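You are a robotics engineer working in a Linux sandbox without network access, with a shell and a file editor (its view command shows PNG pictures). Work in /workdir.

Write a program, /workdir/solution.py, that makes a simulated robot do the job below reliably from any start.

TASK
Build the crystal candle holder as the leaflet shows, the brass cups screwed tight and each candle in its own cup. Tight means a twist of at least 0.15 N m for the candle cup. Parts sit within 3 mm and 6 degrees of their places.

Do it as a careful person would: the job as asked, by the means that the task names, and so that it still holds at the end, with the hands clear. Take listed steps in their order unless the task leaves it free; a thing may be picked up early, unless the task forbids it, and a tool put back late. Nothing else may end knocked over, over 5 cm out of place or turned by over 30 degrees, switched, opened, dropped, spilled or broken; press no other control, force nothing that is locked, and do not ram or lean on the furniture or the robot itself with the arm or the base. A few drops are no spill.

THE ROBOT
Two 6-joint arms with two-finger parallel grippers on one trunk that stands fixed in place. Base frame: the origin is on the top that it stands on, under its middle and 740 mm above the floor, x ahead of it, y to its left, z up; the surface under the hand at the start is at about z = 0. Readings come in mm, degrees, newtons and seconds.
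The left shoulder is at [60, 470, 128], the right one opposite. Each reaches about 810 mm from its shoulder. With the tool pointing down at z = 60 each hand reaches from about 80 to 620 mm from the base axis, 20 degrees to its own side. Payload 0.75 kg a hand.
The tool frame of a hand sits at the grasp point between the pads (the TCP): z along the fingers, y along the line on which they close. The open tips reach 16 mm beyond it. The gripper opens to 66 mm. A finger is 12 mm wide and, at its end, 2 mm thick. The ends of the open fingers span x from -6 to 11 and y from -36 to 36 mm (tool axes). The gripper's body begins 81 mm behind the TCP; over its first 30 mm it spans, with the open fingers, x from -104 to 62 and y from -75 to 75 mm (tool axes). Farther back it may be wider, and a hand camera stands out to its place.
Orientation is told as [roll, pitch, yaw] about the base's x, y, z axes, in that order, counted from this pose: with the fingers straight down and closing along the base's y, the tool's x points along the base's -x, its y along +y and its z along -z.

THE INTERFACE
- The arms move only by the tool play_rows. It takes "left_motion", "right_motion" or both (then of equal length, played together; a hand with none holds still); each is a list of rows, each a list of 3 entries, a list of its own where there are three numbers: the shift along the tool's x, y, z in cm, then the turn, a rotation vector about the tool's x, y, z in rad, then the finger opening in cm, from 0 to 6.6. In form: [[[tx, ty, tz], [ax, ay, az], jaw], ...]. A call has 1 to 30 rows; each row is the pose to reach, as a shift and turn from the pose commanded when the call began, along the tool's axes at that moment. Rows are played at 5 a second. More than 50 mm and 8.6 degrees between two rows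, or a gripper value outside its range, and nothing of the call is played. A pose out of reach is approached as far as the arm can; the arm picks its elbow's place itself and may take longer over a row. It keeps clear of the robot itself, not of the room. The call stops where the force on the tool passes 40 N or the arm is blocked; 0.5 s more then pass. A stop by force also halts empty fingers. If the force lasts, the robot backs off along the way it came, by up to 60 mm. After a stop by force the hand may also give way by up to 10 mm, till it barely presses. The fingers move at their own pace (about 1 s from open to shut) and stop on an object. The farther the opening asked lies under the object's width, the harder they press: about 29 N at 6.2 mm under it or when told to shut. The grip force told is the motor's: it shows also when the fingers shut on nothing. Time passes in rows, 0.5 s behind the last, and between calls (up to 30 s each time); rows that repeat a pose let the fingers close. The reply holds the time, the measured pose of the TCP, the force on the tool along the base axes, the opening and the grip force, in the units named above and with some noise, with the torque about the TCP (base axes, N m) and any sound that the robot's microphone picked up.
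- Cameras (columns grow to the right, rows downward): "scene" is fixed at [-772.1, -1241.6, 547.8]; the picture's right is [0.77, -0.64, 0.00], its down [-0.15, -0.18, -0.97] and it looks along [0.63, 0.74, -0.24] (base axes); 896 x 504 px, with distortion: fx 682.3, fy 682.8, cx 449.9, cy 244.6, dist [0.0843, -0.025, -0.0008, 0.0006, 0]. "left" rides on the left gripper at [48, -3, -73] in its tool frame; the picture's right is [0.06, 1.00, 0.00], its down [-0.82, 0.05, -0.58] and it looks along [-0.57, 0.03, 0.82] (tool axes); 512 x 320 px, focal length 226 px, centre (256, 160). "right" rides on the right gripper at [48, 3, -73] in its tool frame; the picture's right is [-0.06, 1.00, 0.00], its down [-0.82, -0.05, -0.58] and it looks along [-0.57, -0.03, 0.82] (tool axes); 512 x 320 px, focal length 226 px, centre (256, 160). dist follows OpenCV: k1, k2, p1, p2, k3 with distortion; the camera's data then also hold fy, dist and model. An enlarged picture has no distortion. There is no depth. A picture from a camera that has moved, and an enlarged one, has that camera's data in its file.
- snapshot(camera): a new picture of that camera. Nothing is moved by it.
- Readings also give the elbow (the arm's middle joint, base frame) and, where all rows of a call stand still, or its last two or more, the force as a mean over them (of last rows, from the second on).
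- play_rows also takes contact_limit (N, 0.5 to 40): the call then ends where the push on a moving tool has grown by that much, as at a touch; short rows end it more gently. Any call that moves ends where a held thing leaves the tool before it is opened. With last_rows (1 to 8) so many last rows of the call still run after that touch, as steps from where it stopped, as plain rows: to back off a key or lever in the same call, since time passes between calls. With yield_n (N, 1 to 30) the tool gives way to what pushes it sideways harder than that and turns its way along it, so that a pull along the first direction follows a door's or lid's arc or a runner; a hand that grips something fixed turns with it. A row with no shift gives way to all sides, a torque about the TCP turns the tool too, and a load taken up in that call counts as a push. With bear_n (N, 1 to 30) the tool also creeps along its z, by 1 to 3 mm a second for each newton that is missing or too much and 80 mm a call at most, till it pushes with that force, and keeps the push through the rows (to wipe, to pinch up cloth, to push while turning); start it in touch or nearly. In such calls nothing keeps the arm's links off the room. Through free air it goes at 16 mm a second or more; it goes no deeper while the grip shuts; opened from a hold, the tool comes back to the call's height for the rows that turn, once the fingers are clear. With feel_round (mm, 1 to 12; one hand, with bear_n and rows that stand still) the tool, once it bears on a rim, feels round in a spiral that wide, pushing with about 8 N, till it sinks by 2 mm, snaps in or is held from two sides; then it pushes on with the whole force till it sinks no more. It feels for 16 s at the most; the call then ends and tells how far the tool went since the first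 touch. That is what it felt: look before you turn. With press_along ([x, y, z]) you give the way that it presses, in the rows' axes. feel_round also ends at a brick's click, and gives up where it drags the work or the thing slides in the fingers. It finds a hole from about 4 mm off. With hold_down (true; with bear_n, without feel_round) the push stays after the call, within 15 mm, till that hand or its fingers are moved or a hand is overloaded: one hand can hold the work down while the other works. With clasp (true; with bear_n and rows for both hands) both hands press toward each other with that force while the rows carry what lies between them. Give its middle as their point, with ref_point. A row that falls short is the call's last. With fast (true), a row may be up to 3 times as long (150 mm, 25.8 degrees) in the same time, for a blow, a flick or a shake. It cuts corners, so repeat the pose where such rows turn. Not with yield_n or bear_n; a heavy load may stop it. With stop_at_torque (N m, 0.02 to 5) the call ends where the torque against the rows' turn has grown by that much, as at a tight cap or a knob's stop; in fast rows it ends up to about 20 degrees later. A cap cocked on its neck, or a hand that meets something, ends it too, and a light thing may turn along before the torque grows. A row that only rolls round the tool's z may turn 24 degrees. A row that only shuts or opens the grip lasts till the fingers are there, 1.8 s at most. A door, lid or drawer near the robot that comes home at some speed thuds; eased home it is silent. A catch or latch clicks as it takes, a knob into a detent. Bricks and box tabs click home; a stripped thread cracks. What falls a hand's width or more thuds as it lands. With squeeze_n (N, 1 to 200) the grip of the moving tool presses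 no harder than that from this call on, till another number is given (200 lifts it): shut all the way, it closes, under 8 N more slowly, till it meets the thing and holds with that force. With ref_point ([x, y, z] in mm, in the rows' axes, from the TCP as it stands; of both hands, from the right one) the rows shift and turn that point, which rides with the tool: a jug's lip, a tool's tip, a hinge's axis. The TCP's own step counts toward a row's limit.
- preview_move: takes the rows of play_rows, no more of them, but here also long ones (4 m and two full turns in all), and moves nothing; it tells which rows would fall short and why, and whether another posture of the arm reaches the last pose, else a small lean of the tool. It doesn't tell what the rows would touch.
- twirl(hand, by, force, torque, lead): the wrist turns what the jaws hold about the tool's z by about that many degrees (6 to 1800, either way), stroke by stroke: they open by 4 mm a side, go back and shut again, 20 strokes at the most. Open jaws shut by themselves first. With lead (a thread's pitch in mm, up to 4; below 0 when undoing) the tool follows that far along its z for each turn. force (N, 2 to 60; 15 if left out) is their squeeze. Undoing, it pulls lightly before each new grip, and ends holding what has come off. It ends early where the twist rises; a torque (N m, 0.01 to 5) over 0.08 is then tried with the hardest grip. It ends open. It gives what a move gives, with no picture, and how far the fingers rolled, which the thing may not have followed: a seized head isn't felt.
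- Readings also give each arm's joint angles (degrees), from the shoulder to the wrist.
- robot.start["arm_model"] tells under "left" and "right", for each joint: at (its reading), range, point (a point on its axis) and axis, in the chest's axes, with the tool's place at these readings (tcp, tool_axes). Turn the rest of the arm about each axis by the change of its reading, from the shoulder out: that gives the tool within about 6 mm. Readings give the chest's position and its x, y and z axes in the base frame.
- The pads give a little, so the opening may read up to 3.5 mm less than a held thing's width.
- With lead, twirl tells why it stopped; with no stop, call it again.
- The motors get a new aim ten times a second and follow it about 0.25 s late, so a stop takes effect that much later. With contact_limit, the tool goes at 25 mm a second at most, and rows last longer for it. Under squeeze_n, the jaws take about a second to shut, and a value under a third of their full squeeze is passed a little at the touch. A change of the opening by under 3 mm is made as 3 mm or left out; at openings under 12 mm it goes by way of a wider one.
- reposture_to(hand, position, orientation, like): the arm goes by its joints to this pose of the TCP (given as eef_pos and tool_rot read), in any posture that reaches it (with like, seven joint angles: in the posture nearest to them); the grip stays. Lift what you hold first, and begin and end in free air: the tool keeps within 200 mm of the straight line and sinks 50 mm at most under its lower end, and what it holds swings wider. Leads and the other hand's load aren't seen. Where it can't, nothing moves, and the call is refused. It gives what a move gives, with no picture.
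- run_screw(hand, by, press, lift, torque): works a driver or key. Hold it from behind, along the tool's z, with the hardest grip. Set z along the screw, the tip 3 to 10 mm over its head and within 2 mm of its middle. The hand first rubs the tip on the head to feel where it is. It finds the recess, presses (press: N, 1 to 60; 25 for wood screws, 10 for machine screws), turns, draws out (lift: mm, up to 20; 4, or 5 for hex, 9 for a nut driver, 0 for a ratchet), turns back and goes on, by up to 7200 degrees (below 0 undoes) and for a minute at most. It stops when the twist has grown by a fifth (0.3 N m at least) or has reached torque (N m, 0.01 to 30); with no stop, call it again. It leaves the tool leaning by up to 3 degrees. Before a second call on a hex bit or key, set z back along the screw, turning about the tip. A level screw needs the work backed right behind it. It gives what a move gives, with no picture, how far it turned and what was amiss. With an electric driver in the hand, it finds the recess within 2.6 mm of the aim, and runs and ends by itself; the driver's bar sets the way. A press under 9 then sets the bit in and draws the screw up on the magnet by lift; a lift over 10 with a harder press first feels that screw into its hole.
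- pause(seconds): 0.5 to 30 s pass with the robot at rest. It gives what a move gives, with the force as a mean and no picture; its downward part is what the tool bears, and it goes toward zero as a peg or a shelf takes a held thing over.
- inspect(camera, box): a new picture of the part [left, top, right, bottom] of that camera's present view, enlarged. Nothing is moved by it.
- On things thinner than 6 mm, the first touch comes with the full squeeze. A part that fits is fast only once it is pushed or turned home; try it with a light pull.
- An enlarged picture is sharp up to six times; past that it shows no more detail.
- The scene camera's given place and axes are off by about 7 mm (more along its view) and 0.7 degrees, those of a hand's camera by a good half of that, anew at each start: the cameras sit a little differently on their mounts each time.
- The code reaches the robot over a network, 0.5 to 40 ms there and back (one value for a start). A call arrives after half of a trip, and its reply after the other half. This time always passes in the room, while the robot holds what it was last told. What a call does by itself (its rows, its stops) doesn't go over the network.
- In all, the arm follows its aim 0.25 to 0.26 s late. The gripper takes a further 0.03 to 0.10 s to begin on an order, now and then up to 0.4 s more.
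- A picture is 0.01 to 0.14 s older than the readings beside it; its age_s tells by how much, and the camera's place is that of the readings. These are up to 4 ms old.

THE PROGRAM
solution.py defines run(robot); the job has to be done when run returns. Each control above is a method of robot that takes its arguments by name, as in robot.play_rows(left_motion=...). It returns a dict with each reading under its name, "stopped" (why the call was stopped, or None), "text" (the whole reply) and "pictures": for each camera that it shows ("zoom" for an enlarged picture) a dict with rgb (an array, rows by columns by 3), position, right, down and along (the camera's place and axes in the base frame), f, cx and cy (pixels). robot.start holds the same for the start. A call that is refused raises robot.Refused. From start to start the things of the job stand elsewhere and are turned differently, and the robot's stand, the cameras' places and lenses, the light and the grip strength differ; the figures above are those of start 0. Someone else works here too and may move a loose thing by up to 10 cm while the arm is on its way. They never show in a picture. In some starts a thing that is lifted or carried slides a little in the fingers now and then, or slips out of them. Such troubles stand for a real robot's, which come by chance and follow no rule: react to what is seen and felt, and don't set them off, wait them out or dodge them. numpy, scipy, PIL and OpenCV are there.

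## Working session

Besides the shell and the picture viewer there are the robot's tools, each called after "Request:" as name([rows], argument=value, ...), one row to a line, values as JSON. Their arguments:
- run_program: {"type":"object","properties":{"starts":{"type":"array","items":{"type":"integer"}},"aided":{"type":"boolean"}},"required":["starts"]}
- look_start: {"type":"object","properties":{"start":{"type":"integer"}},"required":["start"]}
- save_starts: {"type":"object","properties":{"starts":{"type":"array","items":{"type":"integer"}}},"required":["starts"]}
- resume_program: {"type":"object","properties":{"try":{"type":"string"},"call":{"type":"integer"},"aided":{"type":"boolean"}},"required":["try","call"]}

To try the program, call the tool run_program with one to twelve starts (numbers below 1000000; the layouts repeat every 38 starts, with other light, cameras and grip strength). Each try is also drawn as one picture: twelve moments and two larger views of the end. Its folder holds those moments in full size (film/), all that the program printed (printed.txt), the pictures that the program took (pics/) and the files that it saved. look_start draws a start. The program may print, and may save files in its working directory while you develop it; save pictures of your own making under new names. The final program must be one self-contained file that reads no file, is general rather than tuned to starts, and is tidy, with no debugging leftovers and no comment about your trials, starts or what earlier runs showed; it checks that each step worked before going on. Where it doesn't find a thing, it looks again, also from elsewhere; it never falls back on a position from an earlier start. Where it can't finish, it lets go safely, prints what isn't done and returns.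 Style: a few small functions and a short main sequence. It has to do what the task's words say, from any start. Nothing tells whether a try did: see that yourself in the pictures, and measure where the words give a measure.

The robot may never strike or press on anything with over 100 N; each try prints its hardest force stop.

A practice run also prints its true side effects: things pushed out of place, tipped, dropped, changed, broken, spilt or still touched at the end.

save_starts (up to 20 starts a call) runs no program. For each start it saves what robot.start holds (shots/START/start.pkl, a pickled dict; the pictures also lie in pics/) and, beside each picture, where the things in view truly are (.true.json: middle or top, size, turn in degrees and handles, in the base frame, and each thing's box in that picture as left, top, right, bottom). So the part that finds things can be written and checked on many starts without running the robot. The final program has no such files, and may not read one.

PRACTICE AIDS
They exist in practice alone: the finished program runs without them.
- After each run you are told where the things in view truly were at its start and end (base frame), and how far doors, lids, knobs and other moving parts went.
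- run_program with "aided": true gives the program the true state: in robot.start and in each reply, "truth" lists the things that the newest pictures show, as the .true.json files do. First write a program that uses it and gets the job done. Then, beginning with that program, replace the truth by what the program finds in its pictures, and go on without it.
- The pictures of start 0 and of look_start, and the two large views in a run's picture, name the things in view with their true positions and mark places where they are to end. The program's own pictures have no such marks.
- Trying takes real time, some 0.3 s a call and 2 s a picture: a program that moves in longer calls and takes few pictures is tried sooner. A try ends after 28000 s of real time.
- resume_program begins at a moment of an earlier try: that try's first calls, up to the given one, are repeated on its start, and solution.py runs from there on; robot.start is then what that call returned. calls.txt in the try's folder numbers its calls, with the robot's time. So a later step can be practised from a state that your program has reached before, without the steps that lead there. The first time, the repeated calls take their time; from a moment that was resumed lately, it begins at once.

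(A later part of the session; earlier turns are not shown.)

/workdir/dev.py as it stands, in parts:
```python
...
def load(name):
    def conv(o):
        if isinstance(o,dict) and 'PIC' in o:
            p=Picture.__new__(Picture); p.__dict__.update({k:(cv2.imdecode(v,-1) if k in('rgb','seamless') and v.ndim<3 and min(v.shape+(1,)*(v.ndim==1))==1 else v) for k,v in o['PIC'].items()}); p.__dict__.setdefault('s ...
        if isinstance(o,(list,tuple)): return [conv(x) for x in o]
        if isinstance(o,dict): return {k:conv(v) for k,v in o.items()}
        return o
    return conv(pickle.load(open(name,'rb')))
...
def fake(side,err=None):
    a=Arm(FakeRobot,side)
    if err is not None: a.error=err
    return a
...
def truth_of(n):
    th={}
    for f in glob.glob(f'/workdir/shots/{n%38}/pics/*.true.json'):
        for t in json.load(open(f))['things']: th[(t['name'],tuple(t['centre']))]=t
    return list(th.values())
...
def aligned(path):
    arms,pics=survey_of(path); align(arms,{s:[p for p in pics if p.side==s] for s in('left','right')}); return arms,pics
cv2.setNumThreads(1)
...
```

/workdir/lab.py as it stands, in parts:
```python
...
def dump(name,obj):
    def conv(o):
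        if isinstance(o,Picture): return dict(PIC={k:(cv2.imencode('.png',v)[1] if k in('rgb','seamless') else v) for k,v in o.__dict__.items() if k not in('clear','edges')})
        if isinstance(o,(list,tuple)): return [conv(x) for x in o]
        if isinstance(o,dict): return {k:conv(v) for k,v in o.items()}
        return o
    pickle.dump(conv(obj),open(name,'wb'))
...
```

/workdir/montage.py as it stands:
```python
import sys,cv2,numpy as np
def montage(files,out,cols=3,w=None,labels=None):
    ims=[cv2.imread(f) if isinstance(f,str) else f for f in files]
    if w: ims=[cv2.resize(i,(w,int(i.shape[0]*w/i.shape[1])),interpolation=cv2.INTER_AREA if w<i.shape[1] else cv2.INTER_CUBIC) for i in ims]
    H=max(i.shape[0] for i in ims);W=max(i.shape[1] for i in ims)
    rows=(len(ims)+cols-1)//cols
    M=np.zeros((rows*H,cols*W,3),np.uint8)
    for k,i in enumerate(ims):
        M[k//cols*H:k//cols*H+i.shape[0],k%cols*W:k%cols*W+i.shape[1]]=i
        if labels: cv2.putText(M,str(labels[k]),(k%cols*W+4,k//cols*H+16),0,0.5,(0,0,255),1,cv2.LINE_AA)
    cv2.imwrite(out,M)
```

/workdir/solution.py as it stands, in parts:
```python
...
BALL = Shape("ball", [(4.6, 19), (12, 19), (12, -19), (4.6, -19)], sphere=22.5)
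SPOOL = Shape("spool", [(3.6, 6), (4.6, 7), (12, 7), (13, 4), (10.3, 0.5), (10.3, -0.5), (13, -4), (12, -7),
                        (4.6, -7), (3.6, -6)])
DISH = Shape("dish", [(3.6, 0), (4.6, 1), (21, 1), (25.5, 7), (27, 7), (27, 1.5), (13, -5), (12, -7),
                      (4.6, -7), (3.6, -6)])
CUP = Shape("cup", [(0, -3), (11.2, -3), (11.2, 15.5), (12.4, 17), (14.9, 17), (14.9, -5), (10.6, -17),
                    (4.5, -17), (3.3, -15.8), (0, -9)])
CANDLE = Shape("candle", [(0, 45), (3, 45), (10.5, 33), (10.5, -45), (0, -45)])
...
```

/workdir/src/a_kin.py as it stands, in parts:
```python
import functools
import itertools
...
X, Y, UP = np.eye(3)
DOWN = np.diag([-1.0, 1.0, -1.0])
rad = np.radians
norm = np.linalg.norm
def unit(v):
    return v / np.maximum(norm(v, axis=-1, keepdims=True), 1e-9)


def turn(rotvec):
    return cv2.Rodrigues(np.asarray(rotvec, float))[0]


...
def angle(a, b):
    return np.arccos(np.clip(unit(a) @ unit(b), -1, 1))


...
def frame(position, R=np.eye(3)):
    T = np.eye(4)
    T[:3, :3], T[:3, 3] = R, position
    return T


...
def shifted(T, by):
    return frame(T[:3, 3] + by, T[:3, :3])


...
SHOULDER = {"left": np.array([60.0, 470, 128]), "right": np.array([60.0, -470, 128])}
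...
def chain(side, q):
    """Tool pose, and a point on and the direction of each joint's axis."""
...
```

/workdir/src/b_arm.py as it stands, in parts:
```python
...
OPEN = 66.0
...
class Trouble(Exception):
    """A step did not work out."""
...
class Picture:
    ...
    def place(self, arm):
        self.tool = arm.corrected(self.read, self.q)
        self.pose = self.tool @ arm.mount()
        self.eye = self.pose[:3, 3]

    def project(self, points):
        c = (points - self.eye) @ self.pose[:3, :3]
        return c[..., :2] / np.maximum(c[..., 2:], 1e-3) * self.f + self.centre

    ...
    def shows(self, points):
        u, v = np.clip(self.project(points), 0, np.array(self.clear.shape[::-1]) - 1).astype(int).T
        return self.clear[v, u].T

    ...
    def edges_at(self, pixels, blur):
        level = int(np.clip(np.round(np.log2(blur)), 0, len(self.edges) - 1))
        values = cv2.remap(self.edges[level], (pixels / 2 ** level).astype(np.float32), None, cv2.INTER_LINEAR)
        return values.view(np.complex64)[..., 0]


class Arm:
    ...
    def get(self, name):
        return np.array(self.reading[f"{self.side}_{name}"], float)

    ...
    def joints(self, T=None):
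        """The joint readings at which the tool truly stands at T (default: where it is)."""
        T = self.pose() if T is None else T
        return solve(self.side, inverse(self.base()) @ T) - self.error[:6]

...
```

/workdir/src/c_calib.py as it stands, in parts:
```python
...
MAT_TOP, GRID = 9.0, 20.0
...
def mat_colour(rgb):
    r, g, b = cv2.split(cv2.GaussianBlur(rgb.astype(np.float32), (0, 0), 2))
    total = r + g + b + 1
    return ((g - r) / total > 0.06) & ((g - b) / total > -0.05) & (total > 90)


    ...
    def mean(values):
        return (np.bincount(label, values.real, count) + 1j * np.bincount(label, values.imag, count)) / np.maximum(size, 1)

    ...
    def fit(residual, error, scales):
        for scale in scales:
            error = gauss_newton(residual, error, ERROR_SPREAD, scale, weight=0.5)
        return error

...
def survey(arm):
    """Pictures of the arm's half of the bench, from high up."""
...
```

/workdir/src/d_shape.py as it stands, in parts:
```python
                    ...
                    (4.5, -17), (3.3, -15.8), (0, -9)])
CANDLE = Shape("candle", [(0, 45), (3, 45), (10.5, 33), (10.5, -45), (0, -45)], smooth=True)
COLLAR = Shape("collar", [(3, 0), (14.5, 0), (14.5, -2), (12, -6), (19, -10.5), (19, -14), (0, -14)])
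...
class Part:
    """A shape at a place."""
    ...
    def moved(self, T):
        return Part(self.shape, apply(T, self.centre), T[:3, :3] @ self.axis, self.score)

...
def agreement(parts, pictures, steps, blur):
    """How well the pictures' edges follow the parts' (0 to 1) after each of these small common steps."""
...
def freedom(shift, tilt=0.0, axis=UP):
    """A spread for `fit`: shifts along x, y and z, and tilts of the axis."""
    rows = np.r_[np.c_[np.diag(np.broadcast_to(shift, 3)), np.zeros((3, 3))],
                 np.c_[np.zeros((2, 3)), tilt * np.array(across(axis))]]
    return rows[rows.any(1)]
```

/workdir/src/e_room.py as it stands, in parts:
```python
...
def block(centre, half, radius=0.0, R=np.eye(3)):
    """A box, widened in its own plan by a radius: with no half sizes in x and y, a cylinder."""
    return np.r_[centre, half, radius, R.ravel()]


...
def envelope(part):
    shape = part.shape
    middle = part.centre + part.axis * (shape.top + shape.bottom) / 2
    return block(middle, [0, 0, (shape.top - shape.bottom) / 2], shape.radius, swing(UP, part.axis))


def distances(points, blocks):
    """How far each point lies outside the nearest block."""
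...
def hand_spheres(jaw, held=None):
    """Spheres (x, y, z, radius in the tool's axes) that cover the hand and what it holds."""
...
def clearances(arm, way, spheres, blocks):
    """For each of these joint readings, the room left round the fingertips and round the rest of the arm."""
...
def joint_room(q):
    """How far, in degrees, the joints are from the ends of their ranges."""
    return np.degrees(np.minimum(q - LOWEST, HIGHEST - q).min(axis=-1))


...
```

View /workdir/v/m.png

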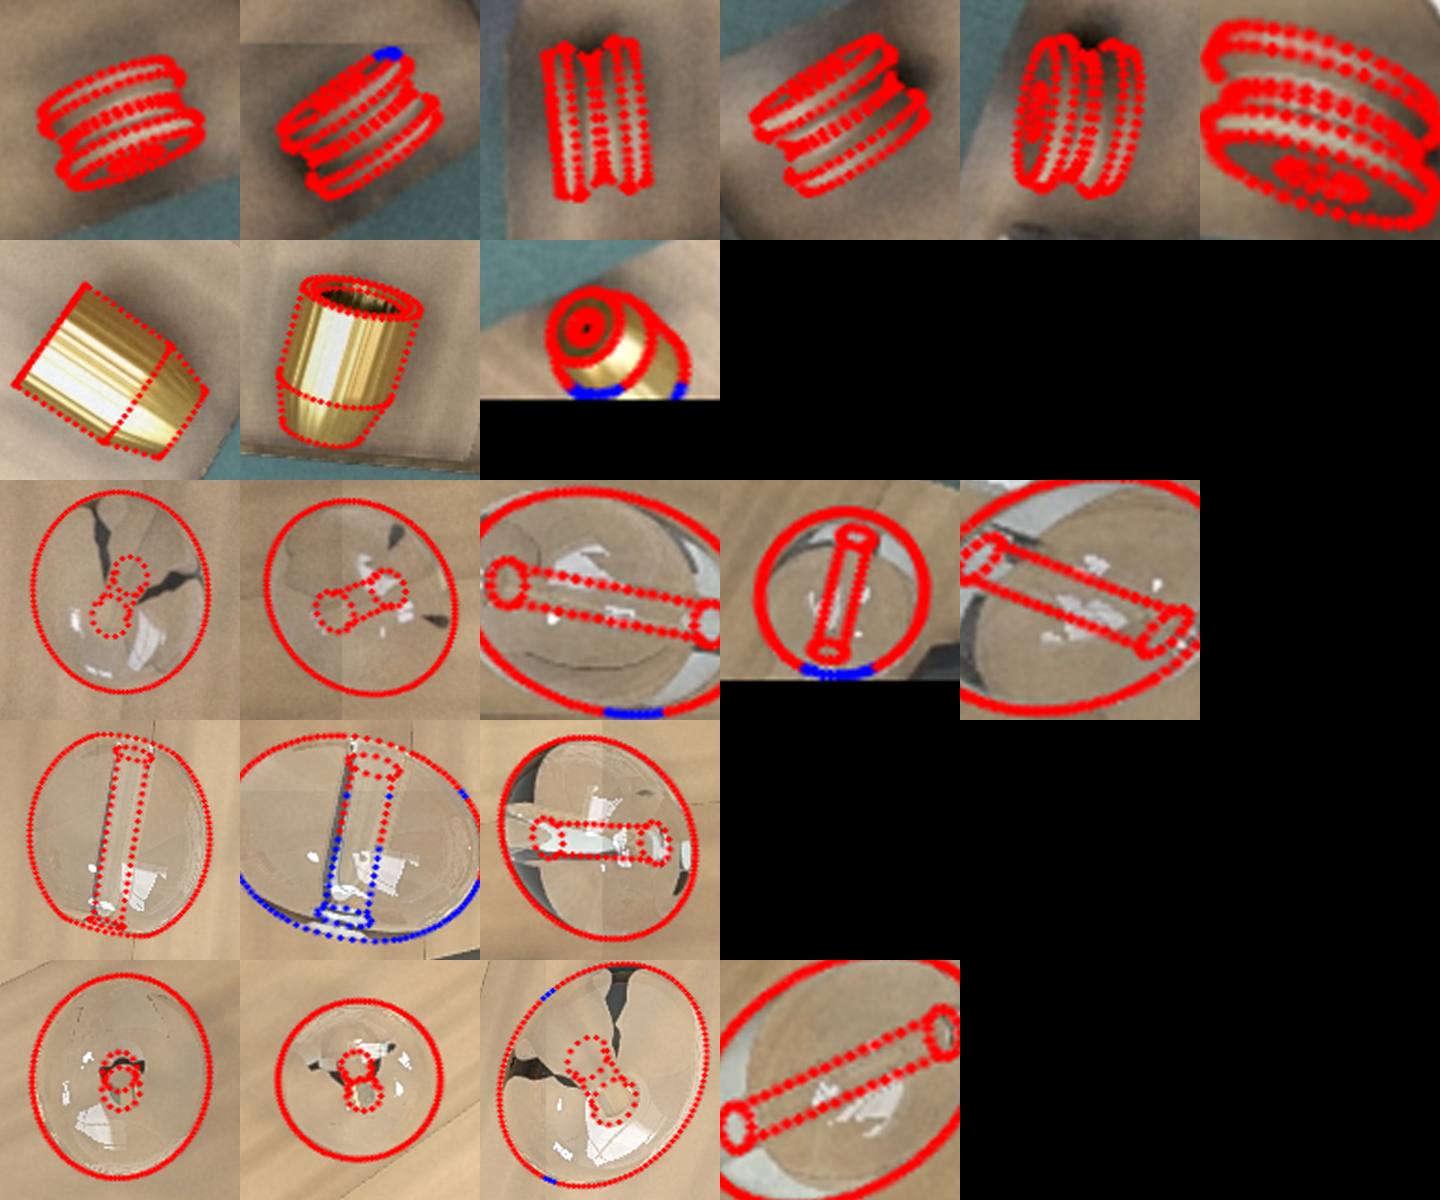

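```bash
cd /workdir; cat > src/f_find.py <<'E'


# ---------------------------------------------------------------- finding things

CELL = 2.0
PLAN = np.stack(np.meshgrid(np.arange(-110, 700, CELL), np.arange(-420, 540, CELL), indexing="ij"), axis=-1)
COLLAR_TOP, ROD_PITCH, RACK_FLOOR, RACK_PITCH = 42.5, 100.0, 14.0, 45.0


def plan_points(z):
    return np.dstack([PLAN, np.broadcast_to(z, PLAN.shape[:2])])


def overlooks(picture, points):
    """Which of the points the picture shows from above, rather than from the side."""
    return picture.shows(points) & (unit(picture.eye - points)[..., 2] > 0.65)


def showing(pictures, point):
    return [picture for picture in pictures if overlooks(picture, np.array([point]))[0]]


def find_mat(pictures):
    """Two opposite corners of the mat."""
    points, votes = plan_points(MAT_TOP), 0
    for picture in pictures:
        pixels = picture.project(points).astype(np.float32)
        on_mat = cv2.remap(mat_colour(picture.rgb).astype(np.uint8), pixels, None, cv2.INTER_NEAREST)
        votes = votes + overlooks(picture, points) * np.where(on_mat, 2, -1)
    mask = ndimage.binary_opening(votes > 0, iterations=2)
    if mask.sum() < 5000:
        raise Trouble("the mat is not to be seen")
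    rows, columns = [np.nonzero(size > 0.3 * size.max())[0][[0, -1]] for size in (mask.sum(1), mask.sum(0))]
    return PLAN[rows, columns]


def search(parts, pictures, reach, step=2.0):
    """Shift the parts over the bench, by up to `reach`, to where they match the pictures best."""
    line = np.arange(-reach, reach + 0.1, step)
    steps = np.array([[x, y, 0, 0, 0, 0] for x in line for y in line])
    scores = agreement(parts, pictures, steps, 0.7 * step)
    return [Part(part.shape, part.centre + steps[scores.argmax(), :3], part.axis, scores.max()) for part in parts]


def sweep(parts, pictures, mat, name):
    """Search the whole mat for a group of parts that is given round the origin."""
    tiles = itertools.product(np.arange(mat[0, 0] + 50, mat[1, 0], 60), np.arange(mat[0, 1] + 90, mat[1, 1] - 60, 60))
    finds = [search([part.moved(frame([x, y, 0])) for part in parts], showing(pictures, [x, y, 60]), 30, 3)
             for x, y in tiles]
    spread = np.r_[freedom([3, 3, 0.5]), [[0, 0, 0, 0, 0, 0.01]]]
    finds = [fit(found, pictures, spread) for found in sorted(finds, key=lambda found: -found[0].score)[:3]]
    best = max(finds, key=lambda found: sum(part.score for part in found))
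    if np.mean([part.score for part in best]) < 0.18:
        raise Trouble(f"the {name} are not to be seen")
    return best


def find_rods(pictures, mat):
    """The three rods, each placed by its tip."""
    feet = COLLAR_TOP * UP + ROD_PITCH * np.array([Y, 0 * Y, -Y])
    parts = [Part(rod, foot - rod.bottom * UP) for rod, foot in zip(RODS.values(), feet)]
    return dict(zip(RODS, sweep(parts + [Part(COLLAR, foot) for foot in feet], pictures, mat, "rods")))


def find_candles(pictures, mat):
    """The candles in their rack, told apart by how much redder than green they are."""
    def redness(candle):
        spot = candle.centre + 28 * UP
        colours = np.array([p.rgb[tuple(p.project(spot)[::-1].astype(int))] for p in showing(pictures, spot)]) + 1.0
        return np.median(colours[:, 0] / colours[:, 1])

    row = [Part(CANDLE, [0, n * RACK_PITCH, RACK_FLOOR - CANDLE.bottom]) for n in (-1, 0, 1)]
    return dict(zip(("green", "cream", "pink"), sorted(sweep(row, pictures, mat, "candles"), key=redness)))


def align(arms, pictures):
    """The grid leaves each arm's place open by whole squares; the holder, which both see, settles that."""
    mat = find_mat(pictures)
    left, right = (find_rods([p for p in pictures if p.side == arm.side], mat)["tall"].centre[:2] for arm in arms)
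    arms[1].error[6:8] += GRID * np.round((left - right) / GRID)
    common = (arms[0].error[6:8] + arms[1].error[6:8]) / 2
    for arm in arms:
        arm.error[6:8] -= common
        for picture in pictures:
            if picture.side == arm.side:
                picture.place(arm)


def slanting_edges(pictures, heights):
    """The edges at these heights that run askew in the plan, as those of the mat and the grain do not."""
    points, field, count = plan_points(heights), 0, 0
    for picture in pictures:
        seen, pixels = overlooks(picture, points), picture.project(points)
        along_x = unit(picture.project(points + X) - pixels) @ [1, 1j]
        edges = picture.edges_at(pixels, picture.f / (picture.eye[2] - 20))
        field, count = field + seen * (edges * np.conj(along_x) ** 2).imag, count + seen
    return field / np.sqrt(count * (count + 1.0) + 1e-6)


def roundness(edges, radius):
    """For each cell of the plan, how much the edges circle round it at about this radius."""
    offset = CELL * (np.arange(-18, 19)[:, None] - 1j * np.arange(-18, 19))
    band = np.exp(-((np.abs(offset) - radius) / 2.5) ** 2)
    return cv2.filter2D(edges, -1, 2 * band * np.sin(2 * np.angle(offset)) / band.sum())


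def brassiness(pictures, heights):
    """For each cell of the plan, how much yellower than the bench the pictures are at these heights."""
    points, total, count = plan_points(heights), np.zeros(heights.shape), 0
    for picture in pictures:
        seen, pixels = overlooks(picture, points), picture.project(points).astype(np.float32)
        r, g, b = cv2.split(np.log(cv2.remap(cv2.blur(picture.rgb, (5, 5)), pixels, None, cv2.INTER_LINEAR) + 15.0))
        wood = seen & (r > g + 0.05)
        if wood.sum() > 500:
            total, count = total + seen * np.clip(g - b - np.median((g - b)[wood]), 0, 0.5), count + seen
    return cv2.GaussianBlur(total / np.maximum(count, 1), (0, 0), 3)


def peaks(strength, least):
    """The places in the plan where the strength peaks, strongest first."""
    peak = (strength == ndimage.maximum_filter(strength, 15)) & (strength > least)
    return PLAN[peak][np.argsort(-strength[peak])]


def level(mat, place):
    return MAT_TOP * np.all((place > mat[0]) & (place < mat[1]), axis=-1)


def resting(shape, place, ground, azimuth=0.0, tilt=0.0):
    """The shape as it stands on the ground with its axis leaning so."""
    r, z = shape.outline.T
    height = np.max(r * np.sin(tilt) - z * np.cos(tilt))
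    if shape is BALL and np.cos(tilt) * shape.radius < shape.top:
        height = shape.radius
    return Part(shape, np.r_[place, ground + height], turn(azimuth * UP) @ turn(tilt * Y) @ UP)


def ways_to_lie(shape, place, mat):
    """Upright, on its side, or leaning off the mat's edge."""
    ways = [(ground, 0, 0) for ground in {level(mat, place + step) for step in (-14, 0, 14)}]
    lying = {BALL: itertools.chain(itertools.product(range(0, 360, 40), [55]), itertools.product(range(0, 180, 30), [90])),
             SPOOL: itertools.product(range(0, 180, 15), [90]), CUP: itertools.product(range(0, 360, 15), [90])}
    ways += [(level(mat, place), *way) for way in lying.get(shape, ())]
    for azimuth, outward in zip((0, 90, 180, 270), (X, Y, -X, -Y)):
        if level(mat, place - shape.radius * outward[:2]) > level(mat, place + shape.radius * outward[:2]):
            ways += [(0, azimuth, tilt) for tilt in (14, 26, 38)]
    return [resting(shape, place, ground, *rad(angles)) for ground, *angles in ways]


def refit(part, pictures, shift):
    """Fit a part that lies on the bench; an upright one stays upright and on its ground."""
    upright = part.axis[2] == 1
    return fit([part], pictures, freedom([shift, shift, 0.3 if upright else 2.5], 0.15 * (not upright), part.axis))[0]


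def examine(shapes, place, mat, pictures, reach=12):
    """The part that best explains what the pictures show near this place."""
    def merit(part):
        return part.score + 0.02 * (part.axis[2] == 1)

    rough = [search([way], pictures, reach)[0] for shape in shapes for way in ways_to_lie(shape, place, mat)]
    rough = sorted(rough, key=merit, reverse=True)
    return max((refit(part, pictures, 1.5) for part in rough[:4 if rough[0].score > 0.12 else 1]), key=merit)


def find_loose(pictures, mat, vacant):
    """All balls, spools, dishes and cups that seem to lie in the vacant cells of the plan, likeliest first."""
    def at(place, shapes):
        views = showing(pictures, [*place, 20])
        part = examine(shapes, place, mat, views)
        part.score *= len(views) / (len(views) + 0.5)
        return part

    ground = level(mat, PLAN)
    parts = [at(place, [CUP]) for place in peaks(brassiness(pictures, ground + 17) * vacant, 0.16)[:4]]
    high, low = slanting_edges(pictures, ground + 19), slanting_edges(pictures, ground + 14)
    strength = np.max([1.3 * roundness(high, 22.5), roundness(high, 16), roundness(low, 13)], axis=0)
    others = [at(place, [BALL, SPOOL, DISH]) for place in peaks(strength * vacant, 0.06)[:32]]
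    for part in sorted(others, key=lambda part: -part.score):
        if all(norm(part.centre - p.centre) > 0.8 * (part.shape.radius + p.shape.radius) for p in parts):
            parts.append(part)
    return sorted((part for part in parts if part.score > 0.1), key=lambda part: -part.score)
E
cat > src/g_bench.py <<'E'


# ---------------------------------------------------------------- what is where

STOCK = {BALL: 6, SPOOL: 3, DISH: 3, CUP: 3, CANDLE: 3}


class Bench:
    """The things on the bench, as far as the pictures have shown them."""

    def __init__(self, pictures):
        self.mat = find_mat(pictures)
        self.rods = find_rods(pictures, self.mat)
        self.candles = find_candles(pictures, self.mat)
        self.rack = np.mean([candle.centre for candle in self.candles.values()], axis=0)
        self.stacks = {name: [] for name in self.rods}
        self.seen = []
        self.take_stock(pictures)

    def take_stock(self, pictures):
        vacant = distances(plan_points(22.0), self.furniture()) > 10
        self.seen = find_loose(pictures, self.mat, vacant)

    def loose(self, shape):
        """The likeliest of the parts seen, as many as there are left of their kind."""
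        used = sum(part.shape is shape for stack in self.stacks.values() for part in stack)
        return [part for part in self.seen if part.shape is shape][:STOCK[shape] - used]

    def furniture(self):
        """The base, the rack, the leaflet, the window, the wall, and the robot's mast and feet."""
        x, y, _ = self.rods["tall"].centre
        blocks = [block([x, y, 0], [0, 102, 29], 48), block([*self.rack[:2], 0], [23, 73, 38]),
                  block([x + 205, y + 8, 125], [12, 210, 155], R=turn(rad(30) * Y)),
                  box([x + 200, y - 200, 0], [x + 320, y + 220, 130]), box([x + 310, -900, 0], [1500, 900, 900]),
                  box([-900, y + 575, 0], [1500, 900, 900]), block([-5, 0, 0], [0, 0, 600], 50)]
        for x, y, _ in SHOULDER.values():
            blocks += [block([x, y, 0], [0, 0, 28], 105), block([x, y, 0], [0, 0, 175], 58),
                       block([x - 110, y, 0], [70, 75, 90])]
        return blocks

    def ground(self):
        return [box([-900, -900, -100], [1500, 900, 0]), box([*self.mat[0], -100], [*self.mat[1], MAT_TOP])]

    def obstacles(self, arm, without=None):
        parts = [part for shape in STOCK for part in self.loose(shape)] + list(self.candles.values())
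        parts += [part for stack in self.stacks.values() for part in stack] + list(self.rods.values())
        parts += [Part(COLLAR, [*rod.centre[:2], COLLAR_TOP]) for rod in self.rods.values()]
        other_arm = block(-SHOULDER[arm.side] * Y, [600, 120, 600])
        return self.furniture() + self.ground() + [other_arm] + [envelope(p) for p in parts if p is not without]

    def seat(self, shape, rod):
        """Where the next part on this rod belongs."""
        rise = {BALL: 38, SPOOL: 14, DISH: 8, CUP: 14}
        floor = COLLAR_TOP + sum(rise[part.shape] for part in self.stacks[rod])
        return Part(shape, [*self.rods[rod].centre[:2], floor - shape.bottom])
E
python - <<'E'
s=open('/workdir/dev.py').read()
s=s.replace("align(arms,{s:[p for p in pics if p.side==s] for s in('left','right')})","align(arms,pics)")
open('/workdir/dev.py','w').write(s)
E
cat > t2.py <<'E'
from dev import *
for path in sys.argv[1:]:
    n=int(path.split('start')[1]); t0=time.time()
    arms,pics=aligned(f'{path}/survey.pkl'); t1=time.time()
    B=Bench(pics); mid=B.rods['tall'].centre
    T=truth_of(n); gc=[t for t in T if t['name']=='green candle'][0]['centre']; d=np.r_[mid[:2]-np.array(gc[:2])-[130,82],0]
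    print('start',n,d,mid[2].round(1),[(c.centre-d-gc).round(1).tolist()+[round(float(c.score),2)] for k,c in B.candles.items()],(B.mat-mid[:2]).round().tolist())
    L=B.seen
    for sh,k in((BALL,6),(SPOOL,3),(DISH,3),(CUP,3)):
      for i,f in enumerate([f for f in L if f.shape is sh][:k+1]):
        tt=min(T,key=lambda t:norm(np.array(t['centre'])+d-f.centre)); e=f.centre-d-tt['centre']
        if i>=k or f.score<.2 or f.axis[2]<1 or (norm(e)<20 and (norm(e)>2 or tt['tilt'])): print('  ' if i<k else '  x',f.shape.name,(f.centre-d).round(),f'{np.degrees(angle(f.axis,UP)):.0f} {f.score:.2f}',(f"   <== {tt['name']} {tt['tilt']} {e}" if norm(e)<20 else ''))
    print('   ',[sum(f.shape is s for f in L) for s in(BALL,SPOOL,DISH,CUP)],round(t1-t0),round(time.time()-t1))
    P=lambda p:(p.shape.name,p.centre,p.axis,p.score)
    pickle.dump(dict(err=[a.error for a in arms],mat=B.mat,rods={k:P(p) for k,p in B.rods.items()},candles={k:P(p) for k,p in B.candles.items()},seen=[P(p) for p in B.seen]),open(f'benches/{n}.pkl','wb'))
E
mkdir -p benches; python t2.py runs/014_start{0,12,23} > o0.txt & python t2.py runs/014_start{3,13,27} > o1.txt; wait; cat o0.txt o1.txt
```

```text
start 0 [5.27 1.66 0.  ] 201.7 [[-0.1, 0.1, 1.4, 0.28], [-0.1, -44.9, 1.4, 0.32], [-0.2, 45.1, 1.4, 0.29]] [[-173.0, -313.0], [93.0, 313.0]]
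   ball [91. 61. 19.] 0 0.20    <== crystal ball 0 [ 0.12 -0.49 -0.15]
   ball [ 87. 342.  19.] 0 0.19    <== crystal ball 0 [ 0.28  0.22 -0.07]
   ball [108. 229.  19.] 45 0.19    <== crystal ball 0 [-0.55 -0.08 -0.39]
   spool [167. 204.  12.] 34 0.34    <== spool spacer 33 [-0.13  0.41  0.44]
  x spool [ 123. -379.   14.] 93 0.16 
   cup [ 417. -321.   14.] 90 0.35 
   cup [ 343. -320.   15.] 91 0.34    <== candle cup 90 [-0.08  0.12 -0.37]
    [6, 10, 3, 3] 5 15
start 12 [ 5.79 -0.06  0.  ] 201.7 [[-0.0, 0.2, 1.4, 0.32], [-0.0, -44.8, 1.4, 0.32], [-0.0, 45.2, 1.4, 0.34]] [[-174.0, -313.0], [94.0, 313.0]]
   ball [-20. 265.  18.] 49 0.21    <== crystal ball 0 [-1.   -1.02 -1.16]
   ball [  3. 115.  19.] 46 0.21    <== crystal ball 0 [ 0.3   0.4  -0.24]
  x spool [ 135. -390.   13.] 93 0.23 
   cup [ 245. -321.   15.] 90 0.35 
   cup [ 184. -327.   12.] 91 0.26    <== candle cup 90 [-2.47 -3.65 -2.68]
    [6, 8, 3, 3] 6 14
start 23 [-3.41  1.02  0.  ] 201.6 [[-0.1, 0.1, 1.0, 0.29], [-0.1, -44.9, 1.0, 0.33], [-0.1, 45.1, 1.0, 0.29]] [[-173.0, -312.0], [93.0, 312.0]]
  x ball [-22. 363.  22.] 97 0.11 
   spool [ 169. -196.   14.] 41 0.36    <== spool spacer 40 [-0.22 -0.1   0.66]
  x spool [510. 247.   9.] 111 0.21 
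    [7, 8, 3, 3] 5 17
start 3 [2.   2.67 0.  ] 201.7 [[-0.1, 0.0, 1.1, 0.3], [-0.1, -45.0, 1.1, 0.36], [-0.0, 45.0, 1.1, 0.31]] [[-172.0, -314.0], [92.0, 312.0]]
   ball [-64. 207.  20.] 48 0.18    <== crystal ball 0 [ 1.4  -0.23  1.06]
   ball [198. 392.  17.] 53 0.15    <== crystal ball 0 [ 0.86  0.25 -2.2 ]
   spool [ 117. -373.    7.] 92 0.20 
  x spool [351. 259.  12.] 82 0.16    <== spool spacer 90 [-9.4  -8.26 -0.09]
   dish [  67. -275.   12.] 32 0.38    <== drip dish 32 [-0.26  0.29  0.33]
   cup [ 141. -319.   12.] 100 0.21 
    [6, 10, 3, 3] 6 16
start 13 [ 8.91 -0.67  0.  ] 201.8 [[-0.2, 0.2, 1.2, 0.28], [-0.2, -44.8, 1.2, 0.32], [-0.2, 45.2, 1.2, 0.31]] [[-173.0, -314.0], [93.0, 314.0]]
   ball [ 242. -276.   32.] 88 0.14 
  x ball [302. 435.  19.] 0 0.14    <== crystal ball 0 [ 0.41 -1.03 -0.21]
  x spool [ 124. -382.   13.] 90 0.16 
   dish [ 163. -205.   12.] 24 0.42    <== drip dish 25 [0.02 0.35 0.53]
   dish [ 280. -297.   14.] 34 0.39    <== drip dish 34 [-0.26 -1.15  0.63]
    [7, 10, 3, 3] 5 15
start 27 [-6.66  1.21  0.  ] 201.7 [[-0.1, 0.1, 1.2, 0.28], [-0.0, -44.9, 1.2, 0.34], [-0.1, 45.1, 1.2, 0.28]] [[-173.0, -312.0], [93.0, 314.0]]
   ball [566. 301.  20.] 50 0.33    <== crystal ball 0 [-0.33  0.09  0.56]
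   ball [196. 397.  22.] 61 0.25    <== crystal ball 119 [-0.08 -0.03  0.29]
   ball [ 51. 142.  19.] 0 0.13    <== crystal ball 0 [-1.26  0.99 -0.39]
  x ball [-20. 364.  23.] 96 0.11 
  x spool [511. 242.   8.] 114 0.16 
    [7, 9, 3, 3] 5 15
```

```bash
cd /workdir; python - <<'E'
s=open('src/f_find.py').read()
s=s.replace('''    scores = agreement(parts, pictures, steps, 0.7 * step)
    return''','''    scores = agreement(parts, pictures, steps, 0.7 * step).reshape(len(line), -1)
    scores -= np.maximum(*(np.quantile(scores, 0.25, axis, keepdims=True) for axis in (0, 1)))  # long straight edges
    return''')
i=s.index('def refit'); j=s.index('def examine')
s=s[:i]+'''def refit(part, pictures, shift):
    """Fit a part that lies on the bench, leaving it only the freedom that it has there."""
    if part.axis[2] == 1:
        spread = freedom([shift, shift, 0.3])
    elif abs(part.axis[2]) < 1e-6 and part.shape is not BALL:
        spread = np.r_[freedom([shift, shift, 0.3]), [[0, 0, 0, 0, 0, 0.12]]]
    else:
        spread = freedom([shift, shift, 2.5 if part.axis[2] > 0.75 else 0.3], 0.15, part.axis)
    return fit([part], pictures, spread)[0]


'''+s[j:]
s=s.replace("pictures, reach=12):","pictures, reach=16):")
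s=s.replace("rough[0].score > 0.12 else","rough[0].score > 0.08 else")
s=s.replace('''    return sorted((part for part in parts if part.score > 0.1), key=lambda part: -part.score)''','''    return sorted((part for part in parts if part.score > 0.08), key=lambda part: -part.score)''')
open('src/f_find.py','w').write(s)
s=open('src/g_bench.py').read()
s=s.replace('''        vacant = distances(plan_points(22.0), self.furniture()) > 10
        self.seen = find_loose(pictures, self.mat, vacant)
''','''        found = find_loose(pictures, self.mat, distances(plan_points(22.0), self.furniture()) > 10)
        self.seen = [part for part in found if distances(part.centre, self.furniture()) > part.shape.radius - 3]
''')
open('src/g_bench.py','w').write(s)
s=open('src/d_shape.py').read()
s=s.replace("[(0, 45), (3, 45), (10.5, 33), (10.5, -45), (0, -45)]","[(0, 45), (3.5, 45), (10.5, 35), (10.5, -45), (0, -45)]")
open('src/d_shape.py','w').write(s)
E
python t2.py runs/014_start{0,12,23} > o0.txt & python t2.py runs/014_start{3,13,27} > o1.txt; wait; cat o0.txt o1.txt
```

```text
start 0 [5.27 1.66 0.  ] 201.7 [[-0.1, 0.0, 0.7, 0.28], [-0.1, -45.0, 0.7, 0.35], [-0.1, 45.0, 0.7, 0.33]] [[-173.0, -313.0], [93.0, 313.0]]
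   ball [91. 61. 19.] 0 0.20    <== crystal ball 0 [ 0.12 -0.49 -0.15]
   ball [ 87. 342.  19.] 0 0.19    <== crystal ball 0 [ 0.28  0.22 -0.07]
   ball [109. 229.  19.] 0 0.17    <== crystal ball 0 [-0.43 -0.04 -0.01]
   spool [167. 204.  12.] 34 0.34    <== spool spacer 33 [-0.13  0.41  0.44]
  x spool [ 234. -305.   13.] 90 0.14 
   cup [ 417. -321.   15.] 90 0.35 
   cup [ 343. -320.   15.] 90 0.34    <== candle cup 90 [-0.13  0.08 -0.25]
    [6, 4, 3, 3] 6 18
start 12 [ 5.79 -0.06  0.  ] 201.7 [[0.0, 0.1, 0.6, 0.33], [0.0, -44.9, 0.6, 0.34], [-0.0, 45.1, 0.6, 0.35]] [[-174.0, -313.0], [94.0, 313.0]]
   ball [  3. 115.  19.] 0 0.19    <== crystal ball 0 [ 0.24  0.41 -0.25]
   ball [-20. 265.  18.] 0 0.19    <== crystal ball 0 [-0.68 -0.83 -0.67]
  x ball [150. 372.  23.] 100 0.08 
  x spool [336. 334.   7.] 0 0.11 
   cup [ 245. -321.   15.] 90 0.34 
   cup [ 186. -324.   14.] 90 0.32    <== candle cup 90 [ 0.2  -0.58 -0.52]
    [7, 6, 3, 3] 6 17
start 23 [-3.41  1.02  0.  ] 201.6 [[-0.1, 0.0, 0.5, 0.31], [-0.0, -45.0, 0.5, 0.36], [-0.1, 45.0, 0.5, 0.32]] [[-173.0, -312.0], [93.0, 312.0]]
   spool [ 169. -196.   14.] 41 0.36    <== spool spacer 40 [-0.22 -0.1   0.66]
  x spool [509. 253.  13.] 90 0.10 
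    [6, 4, 3, 3] 5 20
start 3 [2.   2.67 0.  ] 201.7 [[-0.0, -0.0, 0.5, 0.33], [-0.0, -45.0, 0.5, 0.39], [-0.0, 45.0, 0.5, 0.33]] [[-172.0, -314.0], [92.0, 312.0]]
   ball [-62. 207.  22.] 48 0.17    <== crystal ball 0 [3.01 0.16 3.38]
   ball [198. 392.  18.] 0 0.13    <== crystal ball 0 [ 0.89 -0.03 -1.11]
   spool [359. 267.  13.] 90 0.22    <== spool spacer 90 [-0.65  0.28  0.63]
  x spool [ 116. -371.   13.] 90 0.12 
   dish [  67. -275.   12.] 32 0.38    <== drip dish 32 [-0.26  0.29  0.33]
   cup [ 143. -317.   15.] 90 0.33 
    [6, 5, 3, 3] 6 18
start 13 [ 8.91 -0.67  0.  ] 201.8 [[-0.2, 0.1, 0.8, 0.29], [-0.1, -44.9, 0.8, 0.34], [-0.2, 45.1, 0.8, 0.35]] [[-173.0, -314.0], [93.0, 314.0]]
   ball [ 261. -257.   31.] 86 0.15 
  x ball [302. 435.  19.] 0 0.14    <== crystal ball 0 [ 0.41 -1.03 -0.21]
  x spool [ 168. -157.   22.] 90 0.18 
   dish [ 163. -205.   12.] 24 0.42    <== drip dish 25 [0.02 0.35 0.53]
   dish [ 280. -297.   14.] 34 0.39    <== drip dish 34 [-0.26 -1.15  0.63]
    [7, 5, 3, 3] 6 17
start 27 [-6.66  1.21  0.  ] 201.7 [[-0.1, -0.0, 0.5, 0.29], [-0.0, -45.0, 0.5, 0.36], [-0.1, 45.0, 0.5, 0.31]] [[-173.0, -312.0], [93.0, 314.0]]
   ball [196. 397.  22.] 61 0.25    <== crystal ball 119 [-0.08 -0.04  0.34]
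   ball [ 51. 142.  19.] 0 0.13    <== crystal ball 0 [-1.26  0.99 -0.39]
  x ball [387. 191.  31.] 91 0.09 
  x spool [ 159. -262.    7.] 0 0.13 
    [7, 5, 3, 3] 5 17
```

```bash
cd /workdir; cat > src/h_plan.py <<'E'


# ---------------------------------------------------------------- choosing how to hold a part

# A grip: the height on the part's axis and the depth between the fingers at which it is held,
# and the angle between the two. Grips at a slant let a rod pass the gripper's body and give more reach.
SLANTS = (0, 15, -15, 25, -30, 35, 45, 55)
GRIPS = {BALL: [(0, 4, slant) for slant in SLANTS], SPOOL: [(3, 9, slant) for slant in SLANTS],
         DISH: [(4.2, 9, slant) for slant in SLANTS], CUP: [(7, 7, slant) for slant in SLANTS],
         CANDLE: [(22, 4, slant) for slant in SLANTS]}
SCREWING_GRIPS = [(height, 0, slant) for height in (8, 19) for slant in (0, 3, 6)]
AZIMUTHS = rad(np.arange(0, 360, 15))
LOOK_BACK, HOVER = 65.0, 14.0


def backed(T, distance):
    return shifted(T, -distance * T[:3, 2])


def opening(shape):
    return min(OPEN, 2 * shape.radius + 14)


def grasp_pose(part, grip, azimuth):
    height, depth, slant = grip
    lean = turn(np.arctan2(part.axis[1], part.axis[0]) * UP) @ turn(angle(part.axis, UP) * Y)
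    R = lean @ turn(azimuth * UP) @ turn(-rad(slant) * Y) @ DOWN
    return frame(part.centre + height * part.axis - depth * R[:, 2], R)


def ease(arm, poses, jaw, blocks):
    """How comfortably the arm takes these poses: up to 1, and 0 where it cannot."""
    way = np.array([arm.joints(T) for T in poses])
    slack = joint_room(way).min()
    if slack < 3 or np.abs(np.diff(way, axis=0)).max() > 1:
        return 0.0
    tips, rest = (room.min() for room in clearances(arm, way, hand_spheres(jaw), blocks))
    if tips < 1 or rest < 3:
        return 0.0
    return min(1, slack / 18) * min(1, 0.3 + rest / 22) * min(1, 0.6 + tips / 15)


def near(blocks, point):
    """The blocks that matter for work at this point: those close by, and the tall ones."""
    return [b for b in blocks if distances(point, [b]) < 200 or b[2] + b[5] > 80]


def ways_to_take(bench, arm, part, grip):
    """The azimuths from which the arm can take the part with this grip, each with its ease."""
    blocks, ways = near(bench.obstacles(arm, without=part), part.centre), []
    for azimuth in AZIMUTHS:
        T = grasp_pose(part, grip, azimuth)
        if T[2, 2] < -0.5:
            poses = [backed(T, LOOK_BACK), backed(T, 30), backed(T, 12), T, shifted(T, 35 * UP)]
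            ways.append((ease(arm, poses, opening(part.shape), blocks), azimuth))
    return sorted((way for way in ways if way[0] > 0), reverse=True)


def ways_to_put(bench, arm, goal, entry, grip):
    """The azimuths from which the arm can bring a part down from `entry` above its goal, each with its ease."""
    blocks, ways = near(bench.obstacles(arm), goal.centre), []
    for azimuth in AZIMUTHS:
        T = grasp_pose(goal, grip, azimuth)
        poses = [shifted(T, up * UP) for up in np.linspace(entry + HOVER, 0, 4)] + [backed(T, 20), backed(T, 45)]
        ways.append((ease(arm, poses, opening(goal.shape), blocks), azimuth))
    return sorted((way for way in ways if way[0] > 0), reverse=True)


Plan = collections.namedtuple("Plan", "ease arm part grip take put")


def plans(bench, arms, parts, goal, entry, grips):
    """Ways to bring one of the parts to the goal in one go, easiest first."""
    found = []
    for arm, grip in itertools.product(arms, grips):
        for put_ease, azimuth in ways_to_put(bench, arm, goal, entry, grip)[:1]:
            put_ease *= 1 - 0.002 * abs(grip[2] - 10)
            for part in parts:
                found += [Plan(put_ease * take_ease, arm, part, grip, take, grasp_pose(goal, grip, azimuth))
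                          for take_ease, take in ways_to_take(bench, arm, part, grip)]
    return sorted(found, key=lambda plan: -plan.ease)
E
sed -i 's/^import functools/import collections\nimport functools/' src/a_kin.py
cat >> dev.py <<'E'
def bench_of(n):
    D=pickle.load(open(f'/workdir/benches/{n}.pkl','rb')); S={s.name:s for s in STOCK}
    B=Bench.__new__(Bench); B.mat=D['mat']; B.rods={k:Part(RODS[k],*p[1:]) for k,p in D['rods'].items()}
    B.candles={k:Part(CANDLE,*p[1:]) for k,p in D['candles'].items()}; B.rack=np.mean([c.centre for c in B.candles.values()],0)
    B.stacks={k:[] for k in B.rods}; B.seen=[Part(S[p[0]],*p[1:]) for p in D['seen']]
    return B,[fake(s,e) for s,e in zip(('left','right'),D['err'])]
E
cat > t.py <<'E'
from dev import *
STEPS=[(BALL,'tall'),(BALL,'medium'),(BALL,'short'),(SPOOL,'tall'),(SPOOL,'medium'),(BALL,'tall'),(BALL,'medium'),(SPOOL,'tall'),(BALL,'tall'),(DISH,'tall'),(DISH,'medium'),(DISH,'short'),(CUP,'short'),(CUP,'medium'),(CUP,'tall'),(CANDLE,'short'),(CANDLE,'medium'),(CANDLE,'tall')]
for n in map(int,sys.argv[1:]):
    B,arms=bench_of(n); print('start',n)
    for sh,rod in STEPS:
        t=time.time();goal=B.seat(sh,rod); entry=20 if sh is CANDLE else B.rods[rod].centre[2]-goal.centre[2]-sh.bottom
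        col=dict(short='pink',medium='green',tall='cream')[rod]
        parts=[B.candles[col]] if sh is CANDLE else B.loose(sh)
        grips=SCREWING_GRIPS if sh is CUP else GRIPS[sh]
        P=plans(B,arms,parts,goal,entry,grips)
        put={a.side[0]:[(g[2] if sh is not CUP else g,round(float(w[0][0]),2)) for g in grips for w in [ways_to_put(B,a,goal,entry,g)] if w] for a in arms}
        p=P[0] if P else None
        print(sh.name,rod,len(P),p and (round(float(p.ease),2),p.arm.side,p.part.centre.round(),p.grip),put if n==0 or not p else '',round(time.time()-t,1))
        if sh is CANDLE: del B.candles[col]
        else: B.seen.remove(p.part if p else parts[0])
        B.stacks[rod].append(goal)
E
python t.py 0 3
```

```text
start 0
ball tall 25 (0.65, 'left', array([383., 246.,  28.]), (0, 4, 55)) {'l': [(55, 0.84)], 'r': [(55, 0.72)]} 1.1
ball medium 200 (0.95, 'left', array([241., 426.,  19.]), (0, 4, 35)) {'l': [(25, 0.68), (35, 1.0), (45, 1.0), (55, 1.0)], 'r': [(45, 0.57), (55, 0.75)]} 1.9
ball short 234 (0.99, 'right', array([96., 62., 19.]), (0, 4, 15)) {'l': [(15, 0.78), (-15, 0.41), (25, 1.0), (35, 0.77)], 'r': [(0, 1.0), (15, 1.0), (-15, 1.0), (25, 1.0), (-30, 1.0), (35, 1.0), (45, 1.0), (55, 1.0)]} 2.2
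spool tall 160 (0.55, 'left', array([172., 206.,  12.]), (3, 9, 35)) {'l': [(25, 0.34), (35, 0.64), (45, 0.57), (55, 0.52)], 'r': [(25, 0.34), (35, 0.64), (45, 0.57), (55, 0.52)]} 1.5
spool medium 301 (0.65, 'left', array([212., 143.,  16.]), (3, 9, 0)) {'l': [(0, 0.8), (15, 0.75), (-15, 0.75), (25, 0.71), (-30, 0.68), (35, 0.64), (45, 0.57), (55, 0.52)], 'r': [(45, 0.57), (55, 0.52)]} 1.7
ball tall 123 (0.95, 'left', array([438., 377.,  19.]), (0, 4, 35)) {'l': [(25, 0.68), (35, 1.0), (45, 1.0), (55, 1.0)], 'r': [(25, 0.68), (35, 1.0), (45, 1.0), (55, 1.0)]} 1.4
ball medium 151 (0.99, 'left', array([114., 231.,  19.]), (0, 4, 15)) {'l': [(0, 1.0), (15, 1.0), (-15, 1.0), (25, 1.0), (-30, 1.0), (35, 1.0), (45, 1.0), (55, 1.0)], 'r': [(35, 0.51), (45, 0.57), (55, 0.92)]} 1.7
spool tall 146 (0.56, 'left', array([368., 338.,  16.]), (3, 9, 15)) {'l': [(15, 0.75), (-15, 0.75), (25, 0.71), (-30, 0.68), (35, 0.64), (45, 0.57), (55, 0.52)], 'r': [(15, 0.51), (-15, 0.37), (25, 0.71), (-30, 0.68), (35, 0.64), (45, 0.57), (55, 0.52)]} 1.2
ball tall 8 (0.95, 'left', array([ 93., 344.,  19.]), (0, 4, -15)) {'l': [(15, 1.0), (-15, 1.0), (25, 1.0), (-30, 1.0), (35, 1.0), (45, 1.0), (55, 1.0)], 'r': [(15, 0.32), (25, 1.0), (-30, 1.0), (35, 1.0), (45, 1.0), (55, 1.0)]} 1.2
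dish tall 313 (0.79, 'right', array([ 261., -276.,   16.]), (4.2, 9, 25)) {'l': [(15, 1.0), (-15, 1.0), (25, 1.0), (-30, 1.0), (35, 1.0), (45, 1.0), (55, 1.0)], 'r': [(15, 0.63), (-15, 0.42), (25, 1.0), (-30, 1.0), (35, 1.0), (45, 1.0), (55, 1.0)]} 2.2
dish medium 11 (0.32, 'right', array([ 364., -172.,   16.]), (4.2, 9, 55)) {'l': [(0, 1.0), (15, 1.0), (-15, 1.0), (25, 1.0), (-30, 1.0), (35, 1.0), (45, 1.0), (55, 1.0)], 'r': [(55, 0.68)]} 1.3
dish short 127 (0.88, 'right', array([ 278., -183.,   16.]), (4.2, 9, 0)) {'l': [(15, 0.54), (-30, 0.55), (35, 0.93), (45, 0.87)], 'r': [(0, 1.0), (15, 1.0), (-15, 1.0), (25, 1.0), (-30, 1.0), (35, 1.0), (45, 1.0), (55, 1.0)]} 1.7
cup short 138 (0.99, 'right', array([ 109., -139.,   17.]), (19, 0, 6)) {'l': [], 'r': [((8, 0, 0), 0.8), ((8, 0, 3), 0.79), ((8, 0, 6), 0.78), ((19, 0, 0), 1.0), ((19, 0, 3), 1.0), ((19, 0, 6), 1.0)]} 1.2
cup medium 0 None {'l': [((8, 0, 0), 0.8), ((8, 0, 3), 0.79), ((8, 0, 6), 0.78), ((19, 0, 0), 1.0), ((19, 0, 3), 1.0), ((19, 0, 6), 1.0)], 'r': []} 0.9
cup tall 0 None {'l': [], 'r': []} 0.4
candle short 68 (0.99, 'right', array([225., -10.,  60.]), (22, 4, 15)) {'l': [(25, 0.97), (-30, 0.75), (35, 1.0), (45, 1.0), (55, 1.0)], 'r': [(0, 1.0), (15, 1.0), (-15, 1.0), (25, 1.0), (-30, 1.0), (35, 1.0), (45, 1.0), (55, 1.0)]} 1.6
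candle medium 52 (0.99, 'left', array([225., -55.,  60.]), (22, 4, 15)) {'l': [(0, 0.93), (15, 1.0), (-15, 1.0), (25, 1.0), (-30, 1.0), (35, 1.0), (45, 1.0), (55, 1.0)], 'r': [(45, 1.0), (55, 1.0)]} 1.3
candle tall 89 (0.97, 'left', array([ 225., -100.,   60.]), (22, 4, 25)) {'l': [(25, 1.0), (-30, 1.0), (35, 1.0), (45, 1.0), (55, 1.0)], 'r': [(-30, 0.77), (35, 1.0), (45, 1.0), (55, 1.0)]} 1.0
start 3
ball tall 29 (0.91, 'left', array([-60., 210.,  22.]), (0, 4, 55))  1.3
ball medium 238 (0.95, 'left', array([292., 283.,  28.]), (0, 4, 35))  2.2
ball short 373 (0.99, 'left', array([123., 141.,  28.]), (0, 4, 15))  3.0
spool tall 61 (0.36, 'left', array([ 39., 105.,   7.]), (3, 9, 35))  1.8
spool medium 46 (0.65, 'left', array([131.,  55.,  17.]), (3, 9, 0))  1.8
ball tall 108 (0.95, 'left', array([379., 404.,  19.]), (0, 4, 35))  1.8
ball medium 145 (0.97, 'left', array([200., 395.,  18.]), (0, 4, 0))  2.0
spool tall 0 None {'l': [(0, 0.8), (15, 0.75), (-15, 0.75), (25, 0.71), (-30, 0.68), (35, 0.64), (45, 0.57), (55, 0.52)], 'r': [(15, 0.75), (-15, 0.75), (25, 0.71), (-30, 0.68), (35, 0.64), (45, 0.57), (55, 0.52)]} 1.3
ball tall 64 (0.95, 'left', array([127., 334.,  28.]), (0, 4, -15))  1.6
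dish tall 189 (0.99, 'right', array([  69., -272.,   12.]), (4.2, 9, 15))  2.5
dish medium 27 (0.43, 'left', array([ 184., -203.,   16.]), (4.2, 9, 35))  1.5
dish short 56 (0.87, 'right', array([ 379., -261.,    7.]), (4.2, 9, 0))  1.8
cup short 176 (0.99, 'right', array([ 287., -231.,   26.]), (19, 0, 6))  1.7
cup medium 0 None {'l': [((8, 0, 0), 0.8), ((8, 0, 3), 0.79), ((8, 0, 6), 0.78), ((19, 0, 0), 1.0), ((19, 0, 3), 1.0), ((19, 0, 6), 1.0)], 'r': []} 1.1
cup tall 0 None {'l': [((8, 0, 0), 0.68), ((8, 0, 3), 0.79), ((8, 0, 6), 0.78), ((19, 0, 0), 0.66), ((19, 0, 3), 1.0), ((19, 0, 6), 1.0)], 'r': []} 0.9
candle short 37 (0.99, 'left', array([122.,  -9.,  59.]), (22, 4, 15))  2.0
candle medium 23 (0.99, 'left', array([122., -54.,  59.]), (22, 4, 15))  1.6
candle tall 75 (0.99, 'left', array([122., -99.,  59.]), (22, 4, 15))  1.4
```

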